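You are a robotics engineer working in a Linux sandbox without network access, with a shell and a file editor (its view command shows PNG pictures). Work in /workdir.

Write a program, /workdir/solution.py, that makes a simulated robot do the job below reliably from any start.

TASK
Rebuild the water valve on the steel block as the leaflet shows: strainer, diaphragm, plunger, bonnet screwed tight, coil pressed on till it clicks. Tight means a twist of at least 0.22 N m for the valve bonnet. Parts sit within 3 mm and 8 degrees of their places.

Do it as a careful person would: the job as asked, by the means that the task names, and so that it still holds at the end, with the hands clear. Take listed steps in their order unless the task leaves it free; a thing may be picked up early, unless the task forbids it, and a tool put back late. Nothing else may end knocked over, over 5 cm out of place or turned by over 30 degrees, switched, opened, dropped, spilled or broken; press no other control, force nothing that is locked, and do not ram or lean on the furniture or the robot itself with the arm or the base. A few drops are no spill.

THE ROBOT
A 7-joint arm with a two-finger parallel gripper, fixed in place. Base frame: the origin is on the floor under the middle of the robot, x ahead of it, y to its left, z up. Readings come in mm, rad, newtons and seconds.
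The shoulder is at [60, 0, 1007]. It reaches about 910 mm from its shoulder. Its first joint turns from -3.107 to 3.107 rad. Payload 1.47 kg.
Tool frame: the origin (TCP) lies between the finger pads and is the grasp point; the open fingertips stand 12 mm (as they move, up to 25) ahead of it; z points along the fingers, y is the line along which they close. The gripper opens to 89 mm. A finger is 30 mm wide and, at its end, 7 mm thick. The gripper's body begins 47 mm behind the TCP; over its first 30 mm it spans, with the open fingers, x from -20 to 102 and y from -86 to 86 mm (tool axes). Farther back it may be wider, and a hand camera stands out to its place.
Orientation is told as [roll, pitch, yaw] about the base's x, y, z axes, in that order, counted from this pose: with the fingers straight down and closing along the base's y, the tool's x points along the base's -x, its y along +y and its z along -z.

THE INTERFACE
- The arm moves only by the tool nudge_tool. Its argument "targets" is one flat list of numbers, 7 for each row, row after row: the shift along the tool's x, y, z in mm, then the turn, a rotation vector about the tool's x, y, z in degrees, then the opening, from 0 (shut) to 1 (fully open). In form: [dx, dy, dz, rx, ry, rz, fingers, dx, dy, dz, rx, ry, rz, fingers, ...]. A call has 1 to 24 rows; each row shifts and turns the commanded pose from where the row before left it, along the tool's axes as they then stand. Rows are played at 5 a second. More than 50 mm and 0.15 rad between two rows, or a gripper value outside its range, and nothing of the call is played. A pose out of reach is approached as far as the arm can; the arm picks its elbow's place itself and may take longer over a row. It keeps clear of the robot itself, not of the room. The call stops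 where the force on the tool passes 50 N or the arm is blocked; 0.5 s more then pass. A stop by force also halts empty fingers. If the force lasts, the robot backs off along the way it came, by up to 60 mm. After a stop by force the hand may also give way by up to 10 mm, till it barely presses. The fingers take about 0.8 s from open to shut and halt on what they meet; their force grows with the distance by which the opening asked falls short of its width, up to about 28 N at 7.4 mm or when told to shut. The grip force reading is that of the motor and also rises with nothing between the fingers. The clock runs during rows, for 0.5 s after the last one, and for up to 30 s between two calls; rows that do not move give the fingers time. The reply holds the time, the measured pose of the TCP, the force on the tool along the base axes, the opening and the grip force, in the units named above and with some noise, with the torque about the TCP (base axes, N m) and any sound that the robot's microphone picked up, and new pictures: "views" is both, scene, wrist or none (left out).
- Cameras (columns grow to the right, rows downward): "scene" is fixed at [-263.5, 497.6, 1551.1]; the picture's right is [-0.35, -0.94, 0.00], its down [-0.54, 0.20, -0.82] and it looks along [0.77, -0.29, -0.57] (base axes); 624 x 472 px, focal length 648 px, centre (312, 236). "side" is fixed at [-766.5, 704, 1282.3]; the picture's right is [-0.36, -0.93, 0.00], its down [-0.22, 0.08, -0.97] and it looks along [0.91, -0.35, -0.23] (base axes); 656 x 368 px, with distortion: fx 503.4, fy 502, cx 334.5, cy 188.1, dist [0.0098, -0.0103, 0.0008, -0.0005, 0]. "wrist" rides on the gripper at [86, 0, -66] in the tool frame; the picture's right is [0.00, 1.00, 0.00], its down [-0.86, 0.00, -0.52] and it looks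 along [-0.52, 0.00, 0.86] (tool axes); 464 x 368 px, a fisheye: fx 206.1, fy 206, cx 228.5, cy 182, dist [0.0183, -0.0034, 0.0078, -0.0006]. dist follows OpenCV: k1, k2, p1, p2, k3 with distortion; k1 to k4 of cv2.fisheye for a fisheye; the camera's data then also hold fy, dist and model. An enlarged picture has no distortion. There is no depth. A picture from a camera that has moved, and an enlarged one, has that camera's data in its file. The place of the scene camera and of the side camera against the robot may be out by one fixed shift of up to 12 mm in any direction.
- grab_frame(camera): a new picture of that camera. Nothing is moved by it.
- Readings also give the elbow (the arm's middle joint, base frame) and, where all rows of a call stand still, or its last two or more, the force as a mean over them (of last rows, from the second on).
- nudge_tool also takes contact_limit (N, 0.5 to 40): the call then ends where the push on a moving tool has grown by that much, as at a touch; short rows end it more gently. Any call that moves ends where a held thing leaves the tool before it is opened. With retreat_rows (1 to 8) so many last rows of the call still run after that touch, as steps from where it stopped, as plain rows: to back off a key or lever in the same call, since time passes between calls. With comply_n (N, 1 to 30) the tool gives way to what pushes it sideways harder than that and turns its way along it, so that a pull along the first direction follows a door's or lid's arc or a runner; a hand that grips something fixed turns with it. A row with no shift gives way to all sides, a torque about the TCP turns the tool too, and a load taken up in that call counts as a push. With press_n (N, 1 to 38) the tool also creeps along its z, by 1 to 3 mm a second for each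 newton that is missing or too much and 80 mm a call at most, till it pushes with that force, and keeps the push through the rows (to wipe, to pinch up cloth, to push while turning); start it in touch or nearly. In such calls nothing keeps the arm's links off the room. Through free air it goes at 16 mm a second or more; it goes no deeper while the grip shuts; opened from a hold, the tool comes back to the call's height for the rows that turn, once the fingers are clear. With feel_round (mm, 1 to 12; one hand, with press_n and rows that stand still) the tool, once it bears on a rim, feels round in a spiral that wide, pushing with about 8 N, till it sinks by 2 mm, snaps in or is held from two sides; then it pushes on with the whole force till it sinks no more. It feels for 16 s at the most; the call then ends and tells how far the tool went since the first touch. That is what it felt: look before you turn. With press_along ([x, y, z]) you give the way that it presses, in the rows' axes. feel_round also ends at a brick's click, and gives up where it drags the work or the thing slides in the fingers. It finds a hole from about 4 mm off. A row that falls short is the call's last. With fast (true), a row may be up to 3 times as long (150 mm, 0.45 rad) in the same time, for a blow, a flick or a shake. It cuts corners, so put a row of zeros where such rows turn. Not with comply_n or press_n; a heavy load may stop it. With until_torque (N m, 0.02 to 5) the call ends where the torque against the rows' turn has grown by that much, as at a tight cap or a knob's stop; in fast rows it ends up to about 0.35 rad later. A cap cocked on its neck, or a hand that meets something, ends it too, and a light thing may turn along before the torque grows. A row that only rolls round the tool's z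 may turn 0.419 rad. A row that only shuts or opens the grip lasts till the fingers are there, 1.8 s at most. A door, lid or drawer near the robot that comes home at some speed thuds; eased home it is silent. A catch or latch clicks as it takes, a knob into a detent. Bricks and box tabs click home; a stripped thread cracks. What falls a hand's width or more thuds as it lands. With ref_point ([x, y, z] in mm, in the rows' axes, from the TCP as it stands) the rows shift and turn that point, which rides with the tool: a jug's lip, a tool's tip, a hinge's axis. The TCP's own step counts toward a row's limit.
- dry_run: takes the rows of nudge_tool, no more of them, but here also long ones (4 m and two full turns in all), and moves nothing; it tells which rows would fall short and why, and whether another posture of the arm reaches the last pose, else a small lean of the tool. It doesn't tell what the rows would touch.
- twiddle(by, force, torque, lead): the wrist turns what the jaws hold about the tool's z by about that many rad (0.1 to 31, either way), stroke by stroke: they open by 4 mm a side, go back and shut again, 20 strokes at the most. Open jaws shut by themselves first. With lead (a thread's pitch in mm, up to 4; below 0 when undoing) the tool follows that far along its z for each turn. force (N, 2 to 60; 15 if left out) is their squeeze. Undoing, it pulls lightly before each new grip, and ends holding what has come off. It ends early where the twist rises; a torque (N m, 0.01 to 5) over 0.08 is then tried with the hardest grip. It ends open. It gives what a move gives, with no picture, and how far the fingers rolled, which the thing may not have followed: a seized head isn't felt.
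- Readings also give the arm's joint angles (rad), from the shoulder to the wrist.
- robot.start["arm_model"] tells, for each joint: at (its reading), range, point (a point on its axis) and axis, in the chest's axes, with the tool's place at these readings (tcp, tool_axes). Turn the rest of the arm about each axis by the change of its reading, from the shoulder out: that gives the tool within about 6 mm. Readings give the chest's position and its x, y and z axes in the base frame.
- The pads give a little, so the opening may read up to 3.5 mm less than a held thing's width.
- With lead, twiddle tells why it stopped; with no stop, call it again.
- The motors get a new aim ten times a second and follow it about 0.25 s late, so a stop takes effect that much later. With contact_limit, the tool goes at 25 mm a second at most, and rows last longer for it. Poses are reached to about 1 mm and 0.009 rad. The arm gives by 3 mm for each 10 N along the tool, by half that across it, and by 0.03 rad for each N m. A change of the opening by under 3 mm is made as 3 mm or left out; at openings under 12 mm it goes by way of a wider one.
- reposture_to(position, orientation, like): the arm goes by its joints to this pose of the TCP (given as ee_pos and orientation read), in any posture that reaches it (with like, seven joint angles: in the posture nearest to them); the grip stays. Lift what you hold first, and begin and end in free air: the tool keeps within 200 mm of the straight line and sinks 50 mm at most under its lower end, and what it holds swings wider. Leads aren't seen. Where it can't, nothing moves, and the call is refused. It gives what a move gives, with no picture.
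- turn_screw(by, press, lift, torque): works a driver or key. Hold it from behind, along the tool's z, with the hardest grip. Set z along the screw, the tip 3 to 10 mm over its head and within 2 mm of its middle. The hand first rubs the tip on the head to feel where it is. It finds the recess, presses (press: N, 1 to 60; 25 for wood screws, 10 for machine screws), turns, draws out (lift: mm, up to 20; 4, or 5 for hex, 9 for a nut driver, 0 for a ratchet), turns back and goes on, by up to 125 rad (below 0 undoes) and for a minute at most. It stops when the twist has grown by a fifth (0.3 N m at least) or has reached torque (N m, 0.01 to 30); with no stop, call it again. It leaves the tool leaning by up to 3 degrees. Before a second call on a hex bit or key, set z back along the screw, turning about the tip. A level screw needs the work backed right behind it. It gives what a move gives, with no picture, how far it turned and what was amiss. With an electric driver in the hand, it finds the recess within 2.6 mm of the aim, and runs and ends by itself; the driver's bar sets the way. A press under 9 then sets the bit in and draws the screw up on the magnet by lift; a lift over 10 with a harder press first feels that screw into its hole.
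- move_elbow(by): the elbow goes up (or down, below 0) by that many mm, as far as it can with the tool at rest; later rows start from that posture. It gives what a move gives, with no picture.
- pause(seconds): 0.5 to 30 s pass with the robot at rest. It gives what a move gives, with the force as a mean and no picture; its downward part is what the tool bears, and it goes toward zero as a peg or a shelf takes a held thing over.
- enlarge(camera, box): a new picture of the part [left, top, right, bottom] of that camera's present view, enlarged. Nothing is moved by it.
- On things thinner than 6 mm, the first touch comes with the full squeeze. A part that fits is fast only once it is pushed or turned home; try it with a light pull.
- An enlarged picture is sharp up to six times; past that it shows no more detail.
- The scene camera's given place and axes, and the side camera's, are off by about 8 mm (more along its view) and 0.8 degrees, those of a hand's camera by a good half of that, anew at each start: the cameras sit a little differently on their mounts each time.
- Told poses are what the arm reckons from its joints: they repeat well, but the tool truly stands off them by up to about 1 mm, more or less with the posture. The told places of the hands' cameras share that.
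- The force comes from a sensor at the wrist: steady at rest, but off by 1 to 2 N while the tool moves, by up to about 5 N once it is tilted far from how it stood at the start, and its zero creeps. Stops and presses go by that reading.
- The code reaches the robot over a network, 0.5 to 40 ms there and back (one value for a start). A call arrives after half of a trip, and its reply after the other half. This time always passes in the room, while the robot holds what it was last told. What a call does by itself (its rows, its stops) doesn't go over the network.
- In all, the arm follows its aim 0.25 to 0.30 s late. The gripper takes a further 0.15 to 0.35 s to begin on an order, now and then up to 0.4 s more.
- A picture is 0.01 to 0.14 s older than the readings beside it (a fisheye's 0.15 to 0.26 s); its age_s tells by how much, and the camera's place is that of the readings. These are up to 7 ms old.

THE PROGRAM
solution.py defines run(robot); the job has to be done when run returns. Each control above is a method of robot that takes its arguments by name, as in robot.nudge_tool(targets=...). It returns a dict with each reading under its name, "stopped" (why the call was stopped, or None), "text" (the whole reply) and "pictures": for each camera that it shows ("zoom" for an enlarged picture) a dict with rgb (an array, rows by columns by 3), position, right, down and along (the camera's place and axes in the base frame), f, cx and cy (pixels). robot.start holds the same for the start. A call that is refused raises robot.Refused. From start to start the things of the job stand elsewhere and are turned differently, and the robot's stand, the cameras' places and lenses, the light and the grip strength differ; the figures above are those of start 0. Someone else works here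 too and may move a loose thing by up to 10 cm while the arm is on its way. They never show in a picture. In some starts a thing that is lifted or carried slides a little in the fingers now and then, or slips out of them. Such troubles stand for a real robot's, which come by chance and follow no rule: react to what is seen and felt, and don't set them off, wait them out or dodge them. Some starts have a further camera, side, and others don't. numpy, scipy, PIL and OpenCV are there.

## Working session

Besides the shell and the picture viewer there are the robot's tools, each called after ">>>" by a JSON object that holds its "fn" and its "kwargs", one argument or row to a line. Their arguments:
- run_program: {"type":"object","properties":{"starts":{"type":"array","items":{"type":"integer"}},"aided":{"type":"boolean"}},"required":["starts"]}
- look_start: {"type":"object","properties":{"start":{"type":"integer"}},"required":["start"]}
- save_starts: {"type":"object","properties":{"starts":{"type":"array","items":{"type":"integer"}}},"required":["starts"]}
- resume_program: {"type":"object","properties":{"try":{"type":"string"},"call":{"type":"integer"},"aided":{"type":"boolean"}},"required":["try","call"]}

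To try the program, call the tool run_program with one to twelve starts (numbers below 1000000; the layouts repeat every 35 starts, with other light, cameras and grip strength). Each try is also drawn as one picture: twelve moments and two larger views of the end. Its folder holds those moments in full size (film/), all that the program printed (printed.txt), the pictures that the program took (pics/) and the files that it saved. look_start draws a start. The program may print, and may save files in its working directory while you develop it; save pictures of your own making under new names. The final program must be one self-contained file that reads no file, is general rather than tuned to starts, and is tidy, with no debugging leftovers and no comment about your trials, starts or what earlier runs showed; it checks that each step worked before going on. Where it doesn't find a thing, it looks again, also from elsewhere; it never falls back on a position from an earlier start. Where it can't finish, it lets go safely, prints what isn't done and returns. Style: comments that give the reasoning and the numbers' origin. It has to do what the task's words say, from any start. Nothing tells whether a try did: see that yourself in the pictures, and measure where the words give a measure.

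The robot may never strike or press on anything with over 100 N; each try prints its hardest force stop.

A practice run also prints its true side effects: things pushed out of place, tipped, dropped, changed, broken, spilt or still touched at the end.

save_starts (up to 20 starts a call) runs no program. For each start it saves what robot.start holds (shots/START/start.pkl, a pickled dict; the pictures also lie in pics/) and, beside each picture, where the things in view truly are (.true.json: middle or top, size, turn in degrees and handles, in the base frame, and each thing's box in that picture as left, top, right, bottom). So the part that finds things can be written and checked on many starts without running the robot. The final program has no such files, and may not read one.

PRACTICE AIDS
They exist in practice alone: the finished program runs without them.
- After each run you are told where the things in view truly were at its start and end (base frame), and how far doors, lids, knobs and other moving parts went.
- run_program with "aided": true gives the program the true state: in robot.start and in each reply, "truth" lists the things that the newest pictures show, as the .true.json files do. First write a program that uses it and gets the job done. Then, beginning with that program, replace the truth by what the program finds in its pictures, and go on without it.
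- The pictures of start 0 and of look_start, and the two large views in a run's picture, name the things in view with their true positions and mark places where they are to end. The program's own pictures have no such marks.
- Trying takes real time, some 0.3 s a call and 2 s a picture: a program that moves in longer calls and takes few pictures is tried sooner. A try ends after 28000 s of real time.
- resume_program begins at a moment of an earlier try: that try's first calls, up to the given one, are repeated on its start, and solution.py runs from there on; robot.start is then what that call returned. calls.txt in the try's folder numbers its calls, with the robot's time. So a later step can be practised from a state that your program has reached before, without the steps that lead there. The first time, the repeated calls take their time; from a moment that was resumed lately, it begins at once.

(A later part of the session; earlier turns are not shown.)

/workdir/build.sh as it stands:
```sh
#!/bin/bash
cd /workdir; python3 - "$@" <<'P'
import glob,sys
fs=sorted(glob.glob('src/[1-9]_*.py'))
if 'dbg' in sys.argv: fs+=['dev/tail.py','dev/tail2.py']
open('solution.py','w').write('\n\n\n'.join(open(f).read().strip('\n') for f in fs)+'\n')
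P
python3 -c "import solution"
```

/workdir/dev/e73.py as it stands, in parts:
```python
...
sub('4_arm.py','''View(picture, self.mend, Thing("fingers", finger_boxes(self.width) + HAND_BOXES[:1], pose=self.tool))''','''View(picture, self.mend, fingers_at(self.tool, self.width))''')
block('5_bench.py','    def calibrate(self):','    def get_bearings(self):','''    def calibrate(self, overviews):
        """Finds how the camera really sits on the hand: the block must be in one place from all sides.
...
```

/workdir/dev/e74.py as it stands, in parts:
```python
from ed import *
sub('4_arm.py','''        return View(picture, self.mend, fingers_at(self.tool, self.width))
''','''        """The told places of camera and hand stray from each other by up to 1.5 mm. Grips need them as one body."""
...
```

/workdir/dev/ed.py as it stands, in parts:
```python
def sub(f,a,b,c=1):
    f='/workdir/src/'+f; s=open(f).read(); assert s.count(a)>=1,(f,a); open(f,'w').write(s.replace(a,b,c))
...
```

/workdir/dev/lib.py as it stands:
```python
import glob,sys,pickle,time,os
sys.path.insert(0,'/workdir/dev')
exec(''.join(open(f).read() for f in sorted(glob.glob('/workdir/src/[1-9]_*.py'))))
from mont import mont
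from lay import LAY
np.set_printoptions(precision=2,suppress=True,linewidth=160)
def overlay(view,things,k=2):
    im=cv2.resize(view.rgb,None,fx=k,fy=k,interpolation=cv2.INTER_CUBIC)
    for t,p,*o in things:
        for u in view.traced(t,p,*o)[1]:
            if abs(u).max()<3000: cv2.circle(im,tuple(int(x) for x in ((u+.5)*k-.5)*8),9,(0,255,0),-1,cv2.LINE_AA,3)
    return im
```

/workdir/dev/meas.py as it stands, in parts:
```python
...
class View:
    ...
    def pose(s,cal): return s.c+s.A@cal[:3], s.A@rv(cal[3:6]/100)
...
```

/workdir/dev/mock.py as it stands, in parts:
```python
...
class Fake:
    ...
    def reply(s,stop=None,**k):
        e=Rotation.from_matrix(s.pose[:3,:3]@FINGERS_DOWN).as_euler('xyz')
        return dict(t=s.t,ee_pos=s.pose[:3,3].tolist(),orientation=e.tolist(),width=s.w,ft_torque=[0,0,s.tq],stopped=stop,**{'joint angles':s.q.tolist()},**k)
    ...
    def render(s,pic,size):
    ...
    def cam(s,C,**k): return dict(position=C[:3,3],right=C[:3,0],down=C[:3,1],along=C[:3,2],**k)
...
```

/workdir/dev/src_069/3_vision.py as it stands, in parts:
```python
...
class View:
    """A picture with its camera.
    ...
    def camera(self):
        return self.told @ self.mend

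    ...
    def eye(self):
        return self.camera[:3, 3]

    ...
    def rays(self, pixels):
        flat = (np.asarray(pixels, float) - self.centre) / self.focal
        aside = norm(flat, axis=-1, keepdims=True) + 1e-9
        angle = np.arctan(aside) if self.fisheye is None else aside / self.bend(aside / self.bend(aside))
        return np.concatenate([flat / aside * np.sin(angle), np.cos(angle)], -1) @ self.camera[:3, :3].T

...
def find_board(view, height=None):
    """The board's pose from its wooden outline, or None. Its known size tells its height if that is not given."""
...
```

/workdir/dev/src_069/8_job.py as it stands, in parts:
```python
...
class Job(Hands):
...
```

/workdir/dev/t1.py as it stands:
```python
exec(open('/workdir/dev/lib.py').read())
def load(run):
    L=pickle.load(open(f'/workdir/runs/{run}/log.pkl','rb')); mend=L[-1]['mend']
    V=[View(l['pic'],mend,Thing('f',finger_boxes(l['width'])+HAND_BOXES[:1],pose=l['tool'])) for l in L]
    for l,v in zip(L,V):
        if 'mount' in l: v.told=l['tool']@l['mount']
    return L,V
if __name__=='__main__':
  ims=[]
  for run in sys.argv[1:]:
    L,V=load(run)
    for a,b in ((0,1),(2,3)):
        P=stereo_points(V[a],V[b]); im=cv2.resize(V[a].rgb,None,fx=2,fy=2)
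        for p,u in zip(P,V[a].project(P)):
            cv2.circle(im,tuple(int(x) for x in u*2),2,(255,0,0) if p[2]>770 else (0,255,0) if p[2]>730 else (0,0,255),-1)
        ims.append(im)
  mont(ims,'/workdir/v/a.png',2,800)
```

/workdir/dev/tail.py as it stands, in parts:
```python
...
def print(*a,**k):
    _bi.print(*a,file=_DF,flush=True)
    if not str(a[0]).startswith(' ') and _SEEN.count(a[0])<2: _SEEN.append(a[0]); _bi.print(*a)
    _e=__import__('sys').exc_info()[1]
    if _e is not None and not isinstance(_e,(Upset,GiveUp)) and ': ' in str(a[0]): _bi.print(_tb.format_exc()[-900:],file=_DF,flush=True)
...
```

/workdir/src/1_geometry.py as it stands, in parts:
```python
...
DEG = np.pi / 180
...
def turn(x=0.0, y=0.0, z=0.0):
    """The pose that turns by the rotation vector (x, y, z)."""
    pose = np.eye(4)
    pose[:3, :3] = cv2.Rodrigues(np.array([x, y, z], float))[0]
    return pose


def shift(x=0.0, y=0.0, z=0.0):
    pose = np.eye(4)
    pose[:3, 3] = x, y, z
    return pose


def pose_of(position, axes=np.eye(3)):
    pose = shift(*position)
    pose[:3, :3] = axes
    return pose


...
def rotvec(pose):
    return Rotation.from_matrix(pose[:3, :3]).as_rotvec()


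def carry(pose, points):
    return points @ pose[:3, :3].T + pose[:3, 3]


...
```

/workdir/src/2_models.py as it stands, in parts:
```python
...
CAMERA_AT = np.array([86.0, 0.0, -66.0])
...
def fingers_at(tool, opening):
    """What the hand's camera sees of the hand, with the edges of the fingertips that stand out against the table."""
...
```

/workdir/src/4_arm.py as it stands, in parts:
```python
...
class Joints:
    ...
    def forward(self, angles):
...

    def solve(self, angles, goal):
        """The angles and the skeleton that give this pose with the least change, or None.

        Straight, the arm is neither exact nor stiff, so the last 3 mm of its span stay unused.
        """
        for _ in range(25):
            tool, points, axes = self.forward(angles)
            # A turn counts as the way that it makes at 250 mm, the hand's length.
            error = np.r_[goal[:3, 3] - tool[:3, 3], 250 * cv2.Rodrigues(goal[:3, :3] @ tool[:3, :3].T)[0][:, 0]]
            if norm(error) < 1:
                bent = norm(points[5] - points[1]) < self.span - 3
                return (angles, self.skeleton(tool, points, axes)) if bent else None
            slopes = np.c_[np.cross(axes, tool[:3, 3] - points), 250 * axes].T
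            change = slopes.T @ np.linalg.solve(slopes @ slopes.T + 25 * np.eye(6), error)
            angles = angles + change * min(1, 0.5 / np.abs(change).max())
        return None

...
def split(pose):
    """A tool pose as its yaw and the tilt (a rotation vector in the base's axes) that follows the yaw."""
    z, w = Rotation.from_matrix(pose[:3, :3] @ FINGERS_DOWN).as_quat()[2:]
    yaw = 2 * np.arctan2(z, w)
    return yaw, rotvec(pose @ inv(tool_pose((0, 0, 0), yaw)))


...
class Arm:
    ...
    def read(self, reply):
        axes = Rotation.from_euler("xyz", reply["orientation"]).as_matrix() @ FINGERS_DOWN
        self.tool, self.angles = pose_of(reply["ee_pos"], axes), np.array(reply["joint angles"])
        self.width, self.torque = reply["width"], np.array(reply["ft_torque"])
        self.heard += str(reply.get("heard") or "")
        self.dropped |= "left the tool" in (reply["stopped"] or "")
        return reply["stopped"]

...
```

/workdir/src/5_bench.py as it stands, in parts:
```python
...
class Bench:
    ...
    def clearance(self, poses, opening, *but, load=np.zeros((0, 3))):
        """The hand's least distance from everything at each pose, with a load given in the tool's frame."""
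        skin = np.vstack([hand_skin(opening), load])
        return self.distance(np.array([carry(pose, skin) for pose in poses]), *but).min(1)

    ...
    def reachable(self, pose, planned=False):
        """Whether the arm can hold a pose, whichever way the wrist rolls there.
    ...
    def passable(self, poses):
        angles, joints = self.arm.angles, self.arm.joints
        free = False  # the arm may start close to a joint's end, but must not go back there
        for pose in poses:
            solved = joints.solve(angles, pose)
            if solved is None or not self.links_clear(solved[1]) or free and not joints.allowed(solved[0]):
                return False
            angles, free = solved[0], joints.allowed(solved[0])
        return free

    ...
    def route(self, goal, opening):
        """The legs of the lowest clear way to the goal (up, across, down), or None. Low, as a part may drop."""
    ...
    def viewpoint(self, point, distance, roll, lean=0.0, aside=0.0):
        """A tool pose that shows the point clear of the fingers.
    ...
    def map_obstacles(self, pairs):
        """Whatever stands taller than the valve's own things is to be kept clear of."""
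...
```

```bash
cd /workdir/dev; cat base.py | head -40; sed -n 1,60p mock.py; python3 - <<'E'
import pickle,numpy as np
np.set_printoptions(precision=2,suppress=True,linewidth=160)
L=pickle.load(open('/workdir/runs/073_start18/log.pkl','rb'))
for i in range(18): print(i,L[i]['tool'][:3,3],L[i]['q'],[ (f['pose'][:3,3],round(f['share'],2)) for f in L[i]['fits'] if f['name']=='valve body' and f['share']>.4])
E
```

```text
import numpy as np, pickle, time
from scipy.spatial.transform import Rotation as Rot
R0=np.diag([-1.,1.,-1.])
def rotz(a): return Rot.from_rotvec([0,0,a]).as_matrix()
def roty(a): return Rot.from_rotvec([0,a,0]).as_matrix()
def down(yaw,tilt=0): return rotz(yaw)@R0@roty(tilt)
class Arm:
    def __init__(s,robot):
        s.r=robot; s.take(robot.start); s.grip=min(1,s.last['width']/88.7); s.log=[]; s.cp=s.p.copy(); s.cR=s.R.copy()
    def take(s,r):
        s.last=r; s.p=np.array(r['ee_pos'],float); s.R=Rot.from_euler('xyz',r['orientation']).as_matrix()@R0
        return r
    def rows(s,p,R,grip,step=45,ang=.14):
        d=np.asarray(p,float)-s.cp; w=Rot.from_matrix(s.cR.T@R).as_rotvec()
        n=max(1,int(np.ceil(max(np.linalg.norm(d)/step,np.linalg.norm(w)/ang))))
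        out=[];Rc=s.cR
        for i in range(n):
            out.append([*(Rc.T@d/n),*np.degrees(w/n),grip]); Rc=Rc@Rot.from_rotvec(w/n).as_matrix()
        return out
    def move(s,p,R,grip=None,step=45,**kw):
        if grip is not None: s.grip=grip
        rows=s.rows(p,R,s.grip,step)
        s.cp=np.array(p,float); s.cR=R
        for i in range(0,len(rows),24):
            r=s.take(s.r.nudge_tool(targets=[float(x) for q in rows[i:i+24] for x in q],**kw))
            if r['stopped']:
                print('STOP',r['stopped']); s.cp=s.p.copy(); s.cR=s.R.copy(); break
        return r
    def err(s,p,R): return np.round(s.p-p,2),np.round(np.degrees(Rot.from_matrix(s.R@R.T).as_rotvec()),2)
    def hold(s,n=3,grip=None,**kw):
        if grip is not None: s.grip=grip
        return s.take(s.r.nudge_tool(targets=[0,0,0,0,0,0,s.grip]*n,**kw))
    def pause(s,t): return s.take(s.r.pause(seconds=t))
    def campos(s): return s.p+s.R@np.array([86,0,-66.])
    def pix(s,P):
        q=s.R.T@(np.asarray(P,float)-s.campos())
        c=np.array([q[1],-.8557*q[0]-.5175*q[2],-.5175*q[0]+.8557*q[2]])
        r=np.hypot(c[0],c[1]); th=np.arctan2(r,c[2]); th=th*(1+.0183*th**2-.0034*th**4+.0078*th**6-.0006*th**8)
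        return np.array([228.5,182])+206.1*th*c[:2]/max(r,1e-9)
    def zoom(s,P,rad,tag=''):
# crude kinematic stand-in for the simulator: smoke tests and planning tests only
exec(open('/workdir/dev/lib.py').read())
import copy
CEN=dict(strainer=(0,0,13.3),diaphragm=(0,0,10),plunger=(0,0,14),bonnet=(0,0,28),coil=(0,3,14))
COL=dict(strainer=(40,70,170),diaphragm=(35,35,35),plunger=(150,150,150),bonnet=(120,125,130),coil=(190,30,30))
class Fake:
    class Refused(Exception): pass
    def __init__(s,n):
        s.start=pickle.load(open(f'/workdir/shots/{n}/start.pkl','rb')); T=LAY[n]; s.t=0
        a=Arm(s); s.j=a.joints; s.q=a.angles; s.pose=a.tool; s.mount=a.mount; s.lens=a.lens; s.w=88.7; s.held=None; s.tq=0; s.hook=None; s.calls=0
        s.body=valve_body(); s.board=parts_board(); s.parts=valve_parts(); s.seated=[]; s.minc=99
        s.body.pose=shift(*T['body']['centre'][:2],750)@turn(z=T['body']['yaw']*DEG)
        if 'board' in T: s.board.pose=shift(*T['board']['centre'][:2],750)@turn(z=T['board']['yaw']*DEG)
        else:
            b=next(b for b in (find_board(View(s.start['pictures'][c]),750) for c in ('wrist','scene','side') if c in s.start['pictures']) if b is not None); s.board.pose=b
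        l=T.get('leaflet'); s.leaflet=l and Thing('leaflet',[Box((-210,210),(0,310),(-130,3))],pose=shift(*l['centre'][:2],750)@turn(z=l['yaw']*DEG)@shift(0,-100,0)@turn(x=60*DEG))
        for p in s.parts:
            t=T[p.name]; s.put(p,t['centre'],t['yaw']*DEG,t['tilt'])
    def ground(s,c): return Finder.ground(type('x',(),dict(board=s.board,body=s.body,table=750)),np.array(c,float))
    def put(s,p,c,yaw,tilt,spin=0):
        if p.name=='strainer' and tilt>100: spin=np.pi/2
        p.pose=shift(*c[:2],s.ground(c))@p.resting(turn(z=yaw)@turn(y=tilt*DEG)@turn(z=spin))
    def reply(s,stop=None,**k):
        e=Rotation.from_matrix(s.pose[:3,:3]@FINGERS_DOWN).as_euler('xyz')
        return dict(t=s.t,ee_pos=s.pose[:3,3].tolist(),orientation=e.tolist(),width=s.w,ft_torque=[0,0,s.tq],stopped=stop,**{'joint angles':s.q.tolist()},**k)
    def between_pads(s):
        for p in s.parts[::-1]:
            P=carry(inv(s.pose)@p.pose,p.skin); m=(abs(P[:,0])<15)&(P[:,2]<fingertip(min(s.w,46)))&(abs(P[:,1])<s.w/2+1)
            if m.sum()>2: return p,np.ptp(P[m,1])
        return None,0
    def nudge_tool(s,targets,contact_limit=None,until_torque=None):
        rows=np.reshape(targets,(-1,7)); assert len(rows)<=24; s.calls+=1; heard=''
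        for r in rows:
            s.t+=.2; assert norm(r[:3])<=50 and (norm(r[3:6])*DEG<=.15), r
            new=s.pose@nudged([*r[:3],*r[3:6]*DEG]); w=r[6]*88.7; assert 0<=r[6]<=1
            if s.hook:
                st=s.hook(s)
                if st: return s.reply(st)
            if s.held and w>s.w+1:
                p=s.held; s.held=None; s.tq=0; p.squeeze=1; s.settle(p)
            if not s.held and w<s.w:
                p,pw=s.between_pads()
                if p and w<pw: s.held=p; s.inh=inv(s.pose)@p.pose; s.w=pw*(.55 if p.soft else 1); p.squeeze=.55 if p.soft else 1; s.inh=s.inh@turn(z=heading(s.inh[1,:2])-np.pi/2) if p.soft else s.inh
            if not s.held: s.w=w
            sol=s.j.solve(s.q,new)
            if sol is None: print('FAKE: out of reach',new[:3,3]); return s.reply('out of reach')
            p=s.held; coil=s.parts[4]
            if p and p.name=='bonnet' and p in s.seated and abs(r[5])>.1 and abs(r[2])<3:
                z=p.pose[2,3]-abs(r[5])/360*2.3
                if z<750+43.7: s.tq=.5; s.pose,s.q=new,sol[0]; return s.reply('torque' if until_torque else None)
                p.pose[2,3]=z
            elif p:
                pp=new@s.inh; low=carry(pp,p.skin)[:,2].min(); home=s.body.pose@p.seat
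                fl=home[2,3] if norm((pp-home)[:2,3])<4 else s.ground(p.middle(pp))
                if low<fl-.3 and new[2,3]<s.pose[2,3]-.01:
                    new=shift(z=fl-low)@new; p.pose=new@s.inh; s.pose=new
                    return s.reply('the force on the tool changed by as much as was asked' if contact_limit else 'force 50')
                p.pose=pp
                if p in s.seated and low>fl+3: s.seated.remove(p)
            elif contact_limit and coil in s.seated and abs(s.w-18.5)<1 and coil.distance(carry(new,hand_skin(s.w))).min()<0:
0 [ 409.9  292.9 1082.9] [ 0.62 -0.07  0.08  1.79  0.    1.43 -1.61] []
1 [ 383.2  270.3 1083.1] [ 0.61 -0.19  0.07  1.91  0.01  1.42 -1.62] []
2 [ 387.8  317.7 1083.2] [ 0.44 -0.08  0.32  1.79  0.02  1.43  1.59] []
3 [ 362.9  293.  1083. ] [ 0.43 -0.2   0.3   1.91  0.06  1.42  1.55] []
4 [ 606.5  292.8 1076.8] [ 0.39  0.61  0.19  0.89 -0.11  1.66  1.63] [(array([624.14, 309.13, 753.98]), np.float64(0.45))]
5 [ 614.3  325.5 1070.7] [ 0.47  0.8   0.18  0.58 -0.13  1.77  1.69] [(array([625.79, 309.79, 758.27]), np.float64(0.59))]
6 [ 386.   314.1 1080.3] [ 0.46 -0.09  0.29  1.81  0.03  1.41  1.59] [(array([621.27, 310.6 , 760.53]), np.float64(0.44))]
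7 [ 361.3  289.7 1080.7] [ 0.45 -0.22  0.28  1.93  0.06  1.41  1.56] []
8 [ 408.4  289.8 1080.6] [ 0.6  -0.09  0.09  1.81  0.01  1.41 -1.61] []
9 [ 381.4  267.1 1080.6] [ 0.59 -0.21  0.09  1.94  0.02  1.41 -1.62] []
10 [ 608.9  283.  1074.6] [ 0.51  0.58 -0.06  0.93  0.04  1.63 -1.67] [(array([622.43, 316.53, 752.89]), np.float64(0.76))]
11 [672.6 310.5 933.5] [ 0.44  0.9   0.07  0.81 -0.05  1.44 -2.33] [(array([622.94, 315.23, 753.77]), np.float64(0.86))]
12 [609.9 251.  880.4] [ 0.42  0.31  0.02  2.12  0.17  0.24 -1.75] [(array([622.63, 314.56, 752.48]), np.float64(0.92))]
13 [595.1 276.3 884.4] [ 0.68  0.53 -0.25  1.57  0.15  1.05 -0.64] [(array([625.52, 315.12, 752.88]), np.float64(0.85))]
14 [567.2 277.6 880.7] [ 0.61  0.36 -0.26  1.93  0.77  0.81 -0.18] [(array([625.76, 312.33, 751.99]), np.float64(0.82))]
15 [565.9 349.4 918.2] [ 0.75  0.36 -0.15  1.79  0.05  0.74  1.45] [(array([624.69, 312.  , 752.67]), np.float64(0.77))]
16 [637.5 382.  889.2] [ 0.7   0.94 -0.26  0.87  0.22  1.35  2.28] [(array([623.75, 312.71, 753.09]), np.float64(0.81))]
17 [400.3 341.4 958.6] [ 1.01  0.05 -0.23  2.01  0.02  1.08  2.33] []
```

```bash
cd /workdir/dev; ls ../shots | tr '\n' ' '; cat > t101.py <<'E'
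exec(open('t1.py').read().split("if __name__")[0])
L=pickle.load(open('/workdir/runs/073_start18/log.pkl','rb'))[:18]
class R: start=pickle.load(open('/workdir/shots/18/start.pkl','rb'))
j=Job(R); a=j.arm
V=[]
for l in L:
    v=View(l['pic'],np.eye(4),fingers_at(l['tool'],l['width'])); v.told=l['tool']@l['mount']; V.append(v)
j.board.pose=find_board(V[2]); j.table=j.board.pose[2,3]; print(j.table)
j.map_obstacles([(V[0],V[1]),(V[2],V[3])]); print(j.leaflet.pose,j.leaflet.solids[0].low,j.leaflet.solids[0].high)
j.body.pose=shift(625.79,309.79,758.27)@turn(z=-109.6*DEG)
a.tool=a.aim=L[5]['tool']; a.angles=L[5]['q']; a.width=88.7
middle=carry(j.body.pose,np.array([-10,0,40]))
print('start',a.joints.solve(a.angles,a.aim) is not None, j.clearance([a.aim],88.7))
for roll,lean,d in ((2.3, 0, 210), (1.5, 28, 170), (0.5, 0, 160), (-0.5, 28, 170),(-1.4, 14, 200), (-2.3, 0, 165)):
    p=j.viewpoint(middle,d,roll,lean*DEG); print(roll,p[:3,3],j.clearance([p],88.7),j.reachable(p),j.route(p,88.7) is not None)
E
python3 t101.py
```

```text
0 1 10 104 11 12 13 14 15 16 17 18 19 2 21 213 219 22 23 24 241 25 26 27 28 29 3 30 31 32 33 34 4 5 6 7 8 9 745.5344070750832
[[ -1.     0.02  -0.04 527.03]
 [ -0.05  -0.5    0.86 168.17]
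 [  0.     0.86   0.5  745.53]
 [  0.     0.     0.     1.  ]] [-250.35    0.   -130.  ] [182.82 310.     3.  ]
start False [236.11]
2.3 [639.88 367.57 939.08] [117.03] True False
1.5 [556.99 343.36 885.94] [79.32] True False
0.5 [570.93 318.58 889.84] [69.08] True False
-0.5 [562.67 250.92 864.55] [67.41] False False
-1.4 [618.83 255.51 923.23] [97.68] True False
-2.3 [683.38 300.58 894.76] [75.95] True False
```

```bash
cd /workdir/dev; cat > e75.py <<'E'
from ed import *
sub('4_arm.py',"    def solve(self, angles, goal):","    def solve(self, angles, goal, unused=3.0):")
sub('4_arm.py',"so the last 3 mm of its span stay unused.","so the last few mm of its span stay unused.")
sub('4_arm.py',"self.span - 3","self.span - unused")
sub('5_bench.py',"            solved = joints.solve(angles, pose)\n","            solved = joints.solve(angles, pose, unused=1)  # or an arm that ended a hair too far out could not leave\n")
E
python3 e75.py; cat >> t101.py <<'E'
s=a.joints.solve(a.angles,a.aim,-5); t,pts,ax=a.joints.forward(s[0]); print(a.joints.span-norm(pts[5]-pts[1]),s[0],a.angles)
E
python3 t101.py | tail -8
```

```text
start False [236.11]
2.3 [639.88 367.57 939.08] [117.03] True True
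1.5 [556.99 343.36 885.94] [79.32] True True
0.5 [570.93 318.58 889.84] [69.08] True True
-0.5 [562.67 250.92 864.55] [67.41] False False
-1.4 [618.83 255.51 923.23] [97.68] True True
-2.3 [683.38 300.58 894.76] [75.95] True True
2.7585662724960684 [ 0.47  0.8   0.18  0.58 -0.13  1.77  1.69] [ 0.47  0.8   0.18  0.58 -0.13  1.77  1.69]
```

```bash
cd /workdir/dev; timeout 500 python3 -u mock.py 22 2>&1 | tail -5; cd ..; ./build.sh; awk 'length>120' solution.py | wc -l; python3 -m pyflakes solution.py 2>/dev/null; cp solution.py dev/sol_clean_074.py; rm -rf dev/src_074; cp -r src dev/src_074; tail -5 solution.py
```

```text
22 gave up the valve on its steel block is nowhere to be seen
FAKE: reposture [ 0.27 -0.18  0.    1.79  0.    1.54 -0.02]
0
        job.rebuild()
        print("The valve is rebuilt.")
    except GiveUp as reason:
        job.let_go_safely()
        print(f"Stopped: {reason}. Not done: {', '.join(name for name, _ in job.to_do)}.")
```

```bash
cd /workdir/dev; sed -n 60,140p mock.py; cat smoke.py
```

```text
            elif contact_limit and coil in s.seated and abs(s.w-18.5)<1 and coil.distance(carry(new,hand_skin(s.w))).min()<0:
                if contact_limit>20: heard='snap'; coil.pose[2,3]=816.5
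                return s.reply('the force on the tool changed by as much as was asked',heard=heard)
            s.pose,s.q=new,sol[0]
            if (abs(s.q[[0,2,4,6]])>3.1).any(): print('FAKE: joint limit',s.q)
            pts=carry(new,hand_skin(s.w))
            for t in [s.body,s.board,s.leaflet,*s.parts]:
                if t and t is not s.held and t.distance(pts).min()<-1.5: print('FAKE: hand in',t.name,round(s.t),round(t.distance(pts).min(),1))
        s.t+=.5; return s.reply()
    def move_elbow(s,by):
        for _ in range(60):
            tool,pts,ax=s.j.forward(s.q); J=np.c_[np.cross(ax,tool[:3,3]-pts),250*ax].T; n=np.linalg.svd(J)[2][-1]
            c=[s.j.solve(s.q+k*.05*n,s.pose) for k in (1,-1)]; c=[x for x in c if x and x[1][0][2]>pts[3][2]+.02]
            if not c: break
            s.q=max(c,key=lambda x:x[1][0][2])[0]
        return s.reply()
    def reposture_to(s,position,orientation,like):
        s.pose=pose_of(position,Rotation.from_euler("xyz",orientation).as_matrix()@FINGERS_DOWN); s.q=s.j.solve(np.array(like),s.pose)[0]; print('FAKE: reposture',s.q); return s.reply()
    def settle(s,p):
        home=s.body.pose@p.seat
        if p in s.seated: return
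        if norm((p.pose-home)[:2,3])<3: p.pose=shift(*home[:3,3])@turn(z=heading(p.pose[:3,0])); s.seated.append(p)
        elif tilt_of(p.pose)<p.rights+.1: s.put(p,p.middle(),heading(p.pose[:3,0]),0)
        else: s.put(p,p.middle(),heading(p.pose[:3,2]),min(p.tips,key=lambda t:abs(t*DEG-tilt_of(p.pose))))
    def render(s,pic,size):
        K=2; pic['rgb']=np.zeros((size[1],size[0],3),np.uint8); v=View(pic); im=np.full((size[1]*K,size[0]*K,3),205,np.uint8)
        hand=Thing('f',finger_boxes(s.w)+HAND_BOXES[:1],pose=s.pose)
        px=lambda P:np.clip((v.project(P)+.5)*K-.5,-9000,9000)
        things=[s.board,s.body]+sorted(s.parts,key=lambda p:-norm(p.middle()-v.eye))
        for t in things+[hand]:
            c={'board':(200,140,80),'valve body':(110,115,120),'f':(25,25,25)}.get(t.name) or COL[t.name]
            for k,so in enumerate(t.solids):
                P=carry(t.pose,so.surface(8.)*[1,t.squeeze,1])
                if (carry(inv(v.camera),P)[:,2]<5).any(): continue
                if t is s.body and k: c=(170,165,150)
                if t in s.seated and t.name in('strainer','diaphragm'): continue
                cv2.fillConvexPoly(im,cv2.convexHull(np.round(px(P)).astype(np.int32)),c)
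        for t in things[1:]:
            e=t.outline(t.pose,v.eye,[o for o in things[1:]+[hand] if o is not t]); L=3.1 if t is s.body else 1.1
            if not len(e): continue
            e=e[carry(inv(v.camera)@t.pose,e[:,:3])[:,2]>5]
            L=np.where(np.abs(e[:,2])>17,1.1,L)[:,None]
            a,b=px(carry(t.pose,e[:,:3]-L*e[:,3:])),px(carry(t.pose,e[:,:3]+L*e[:,3:]))
            n=unit((b-a)[:,::-1]*(1,-1))*1.5
            for u,w,m in zip(a,b,n):
                for sg,c in((1,(250,250,250)),(-1,(0,0,0))): cv2.line(im,tuple(int(x) for x in (u+sg*m)*8),tuple(int(x) for x in (w+sg*m)*8),c,2,cv2.LINE_AA,3)
        pic['rgb']=cv2.resize(im,size,interpolation=cv2.INTER_AREA); return pic
    def cam(s,C,**k): return dict(position=C[:3,3],right=C[:3,0],down=C[:3,1],along=C[:3,2],**k)
    def grab_frame(s,camera):
        if camera!='wrist': return s.reply(pictures={camera:s.start['pictures'][camera]})
        p=dict(s.start['pictures']['wrist']); p.update(s.cam(s.pose@s.mount))
        return s.reply(pictures=dict(wrist=s.render(p,(464,368))))
    def enlarge(s,camera,box):
        assert 0<=box[0]<box[2]<=464 and 0<=box[1]<box[3]<=368,box
        C=s.pose@s.mount; z=s.lens.rays(np.array([(box[0]+box[2])/2,(box[1]+box[3])/2]))@s.lens.camera[:3,:3]
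        x=unit(np.cross([0,1,0],z)); C=C@pose_of((0,0,0),np.c_[x,np.cross(z,x),z])
        s.lastpic=s.render(s.cam(C,f=232/np.tan((box[2]-box[0])/2/206),cx=232,cy=232),(464,464))
        return s.reply(pictures=dict(zoom=s.lastpic))
def job_for(f,bearings=False):
    j=Job(f); j.leaflet=f.leaflet; j.map_obstacles=lambda p:None
    if not bearings:
        j.table=750; j.board.pose=f.board.pose.copy(); j.body.pose=f.body.pose.copy(); j.get_bearings=lambda:None
    return j
if __name__=='__main__':
    for n in map(int,sys.argv[1:]):
        f=Fake(n); j=job_for(f,True); t=time.time()
        j.read_bonnet=(lambda rb:lambda b:(rb(b)[0],0.))(j.read_bonnet)
        try: j.rebuild(); print(n,'done',f.t,f.calls,time.time()-t,[p.name for p in f.seated])
        except GiveUp as e: print(n,'gave up',e); j.let_go_safely(); cv2.imwrite('/workdir/v/a.png',f.lastpic['rgb'][...,::-1])
# runs the present /workdir/solution.py (with its debug tail and hooks) on the mock
import os,sys; os.chdir('/tmp')
src=open('/workdir/dev/mock.py').read().split("if __name__")[0]
exec(src); G={'__name__':'x'}; exec(open('/workdir/solution.py').read(),G)
f=Fake(22); J=G['Job']; rb=J.read_bonnet; J.read_bonnet=lambda s,b:(rb(s,b)[0],0.)
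f.start['truth']=[dict(v,name=k) for k,v in LAY[22].items()]
G['Bench'].map_obstacles=lambda s,p:None
G['run'](f); print(f.t,[p.name for p in f.seated])
```

```bash
cd /workdir/dev; cat > t102.py <<'E'
exec(open('t1.py').read().split("if __name__")[0])
import json
worst=0;n=0;off=0
for f in sorted(glob.glob('/workdir/runs/0[3-7]*/log.pkl'))[::2]:
    L=pickle.load(open(f,'rb'))
    if not L: continue
    m0=None
    for l in L:
        p=l['pic']; u,_,vt=np.linalg.svd(np.array([p['right'],p['down'],p['along']],float).T)
        m=inv(l['tool'])@pose_of(p['position'],u@vt); m0=m if m0 is None else m0
        a=norm(rotvec(inv(m0)@m))/DEG; d=norm(m[:3,3]-CAMERA_AT); n+=1
        o=np.degrees(np.arctan(np.hypot(p['cx']-232,p['cy']-232)/p['f'])) if 'dist' not in p else 0; off=max(off,o)
        if a>.5 or d>2: print(f,round(a,2),round(d,2),o)
        worst=max(worst,a)
    del L
print(n,worst,off)
E
python3 t102.py | tail; python3 - <<'E'
s=open('/workdir/dev/mock.py').read()
i=s.index("        C=s.pose@s.mount; z=s.lens.rays"); j=s.index("        return s.reply(pictures=dict(zoom")
s=s[:i]+"""        C=s.pose@s.mount; m=(box[0]+box[2])/2,(box[1]+box[3])/2
        z=s.lens.rays(np.array([(box[0],m[1]),(box[2],m[1]),(m[0],box[1]),(m[0],box[3])]))@s.lens.camera[:3,:3]; z=z[:,:2]/np.maximum(z[:,2:],.2)
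        f=464/np.ptp(z,axis=0).max(); c=232-f*(z.min(0)+z.max(0))/2
        s.lastpic=s.render(s.cam(C,f=f,cx=c[0],cy=c[1]),(464,464))
"""+s[j:]
open('/workdir/dev/mock.py','w').write(s)
E
timeout 400 python3 -u mock.py 22 2>&1 | tail -5
```

```text
/workdir/runs/034_start95/log.pkl 0.1 2.92 37.586446640356016
/workdir/runs/034_start95/log.pkl 0.1 2.92 20.858787090971877
/workdir/runs/034_start95/log.pkl 0.13 2.87 37.39604186171834
/workdir/runs/034_start95/log.pkl 0.13 2.87 21.334516280393135
/workdir/runs/034_start95/log.pkl 0.03 2.75 31.848492749847313
/workdir/runs/034_start95/log.pkl 0.03 2.67 21.78113852495303
/workdir/runs/034_start95/log.pkl 0.02 3.13 39.67224691284089
/workdir/runs/034_start95/log.pkl 0.02 3.16 21.878507383476276
/workdir/runs/041_start104/log.pkl 0.65 1.17 29.550809975081698
5689 0.6460057725632542 59.95867562877802
22 done 368.79999999998995 264 39.605860233306885 ['strainer', 'diaphragm', 'plunger', 'bonnet', 'coil']
```

```bash
cd /workdir/dev; cat > t103.py <<'E'
exec(open('t1.py').read().split("if __name__")[0])
for f in sorted(glob.glob('/workdir/runs/0[3-7]*/log.pkl')):
    L=pickle.load(open(f,'rb')); out=[]
    for i,l in enumerate(L):
        d=np.array(l['pic']['position'])-carry(l['tool'],CAMERA_AT)
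        if norm(d)>1.7: out.append((i,d,l['tool'][:3,3],l['q'],l['width'],[x['name'] for x in l['fits']][:1]))
    if out:
        print(f,len(out),'of',len(L))
        for o in out[:3]+out[-2:]: print('   ',*o)
    del L
E
python3 t103.py | cut -c1-170 | head -70
```

```text
/workdir/runs/032_start5/log.pkl 90 of 196
    1 [-0.26 -0.32 -1.76] [ 486.2  254.3 1072.6] [ 0.86  0.06 -0.34  1.67  0.02  1.41 -1.61] 88.9 []
    2 [-1.01  0.32 -1.57] [ 498.5  299.8 1073. ] [ 1.04  0.21 -0.51  1.51  0.1   1.45  1.53] 88.9 ['valve body']
    3 [-0.5   0.69 -1.57] [ 468.9  280.2 1072.3] [ 1.08  0.07 -0.5   1.67  0.03  1.41  1.58] 88.9 []
    194 [-0.51  0.05 -1.77] [648.4 231.5 876.3] [-0.18  0.58  0.51  1.71  0.33  0.76 -0.87] 18.0 ['valve body']
    195 [-0.51  0.05 -1.77] [648.4 231.5 876.3] [-0.18  0.58  0.51  1.71  0.33  0.76 -0.87] 18.0 ['coil']
/workdir/runs/033_start5/log.pkl 58 of 134
    0 [-0.02 -0.44 -1.7 ] [ 516.   271.6 1072.9] [ 0.84  0.2  -0.35  1.51  0.07  1.45 -1.65] 88.9 ['valve body']
    1 [-0.06 -0.18 -1.8 ] [ 486.2  254.4 1072.6] [ 0.86  0.07 -0.34  1.67  0.02  1.42 -1.62] 88.9 []
    2 [-0.91  0.42 -1.53] [ 498.6  299.9 1073. ] [ 1.04  0.21 -0.51  1.51  0.1   1.45  1.53] 88.9 ['valve body']
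    132 [-0.7   0.99 -1.51] [627.3 282.5 904. ] [0.15 0.48 0.22 1.71 0.52 0.8  0.2 ] 18.0 ['valve body']
    133 [-0.7   0.99 -1.51] [627.3 282.5 904. ] [0.15 0.48 0.22 1.71 0.52 0.8  0.2 ] 18.0 ['coil']
/workdir/runs/033_start95/log.pkl 84 of 84
    0 [ 1.25 -0.56 -2.31] [ 388.2  333.9 1067.3] [ 0.68 -0.04  0.11  1.79  0.    1.39 -1.61] 88.8 ['valve body']
    1 [ 1.25 -0.56 -2.61] [ 364.   308.6 1067.4] [ 0.68 -0.15  0.1   1.92  0.02  1.38 -1.62] 88.8 []
    2 [-0.83  0.66 -2.5 ] [ 364.2  356.2 1068. ] [ 0.55 -0.04  0.31  1.79  0.01  1.38  1.59] 88.8 ['valve body']
    82 [ 0.24  1.58 -2.4 ] [502.6 423.2 959.9] [ 0.94  0.51 -0.24  1.38  0.12  1.26  2.17] 88.8 ['bonnet']
    83 [ 0.34  1.48 -2.4 ] [502.6 423.2 959.9] [ 0.94  0.51 -0.24  1.38  0.12  1.26  2.17] 88.8 ['bonnet']
/workdir/runs/034_start95/log.pkl 79 of 79
    0 [-0.4   1.08 -2.5 ] [ 351.4  360.6 1069.5] [ 1.08 -0.06 -0.18  1.81 -0.01  1.38  1.62] 88.8 ['valve body']
    1 [-0.5   0.98 -2.5 ] [ 329.3  334.2 1069. ] [ 1.16 -0.18 -0.24  1.94 -0.04  1.38  1.65] 88.8 []
    2 [ 1.28 -0.52 -2.46] [ 376.   339.7 1069.6] [ 1.18 -0.06 -0.34  1.8  -0.02  1.39 -1.59] 88.8 ['valve body']
    77 [ 2.04  0.89 -2.2 ] [359.5 536.5 910.6] [ 0.75  0.29  0.31  2.08 -0.08  0.27 -1.98] 18.0 ['valve body']
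    78 [ 2.04  0.99 -2.2 ] [359.5 536.5 910.6] [ 0.75  0.29  0.31  2.08 -0.08  0.27 -1.98] 18.0 ['coil']
```

```bash
cd /workdir; ls; cmp solution.py dev/sol_clean_074.py && echo same; wc solution.py; cat dev/chk.py
```

```text
build.sh
dev
pics
runs
shots
solution.py
src
start0
tab.py
v
same
  2231  15194 119289 solution.py
import numpy as np,sys
# start: body0 x y yaw | body x y yaw | strainer x y z yaw | diaphragm x y z | plunger x y z | bonnet x y z | coil x y z yaw
for l in sys.stdin:
    v=[float(x) for x in l.replace('|',' ').split()]
    if not v: continue
    n=int(v[0]); b0=v[1:4]; b=v[4:7]; a=np.radians(b[2]); R=np.array([[np.cos(a),np.sin(a)],[-np.sin(a),np.cos(a)]])
    f=lambda p,x,y=0: np.linalg.norm(R@(np.array(p[:2])-b[:2])-(x,y))
    s,d,p,bo,c=v[7:11],v[11:14],v[14:17],v[17:20],v[20:24]
    w=lambda x,m:(x+m/2)%m-m/2
    print(n,f'block {np.hypot(b[0]-b0[0],b[1]-b0[1]):4.0f}mm {w(b[2]-b0[2],360):4.0f}deg | off',*[f'{x:.1f}' for x in (f(s,-42),f(d,20),f(p,20),f(bo,20),f(c,20,3))],'| z',s[2],d[2],p[2],bo[2],c[2],'| yaw',w(s[3]-b[2],180),w(c[3]-b[2],360))
```

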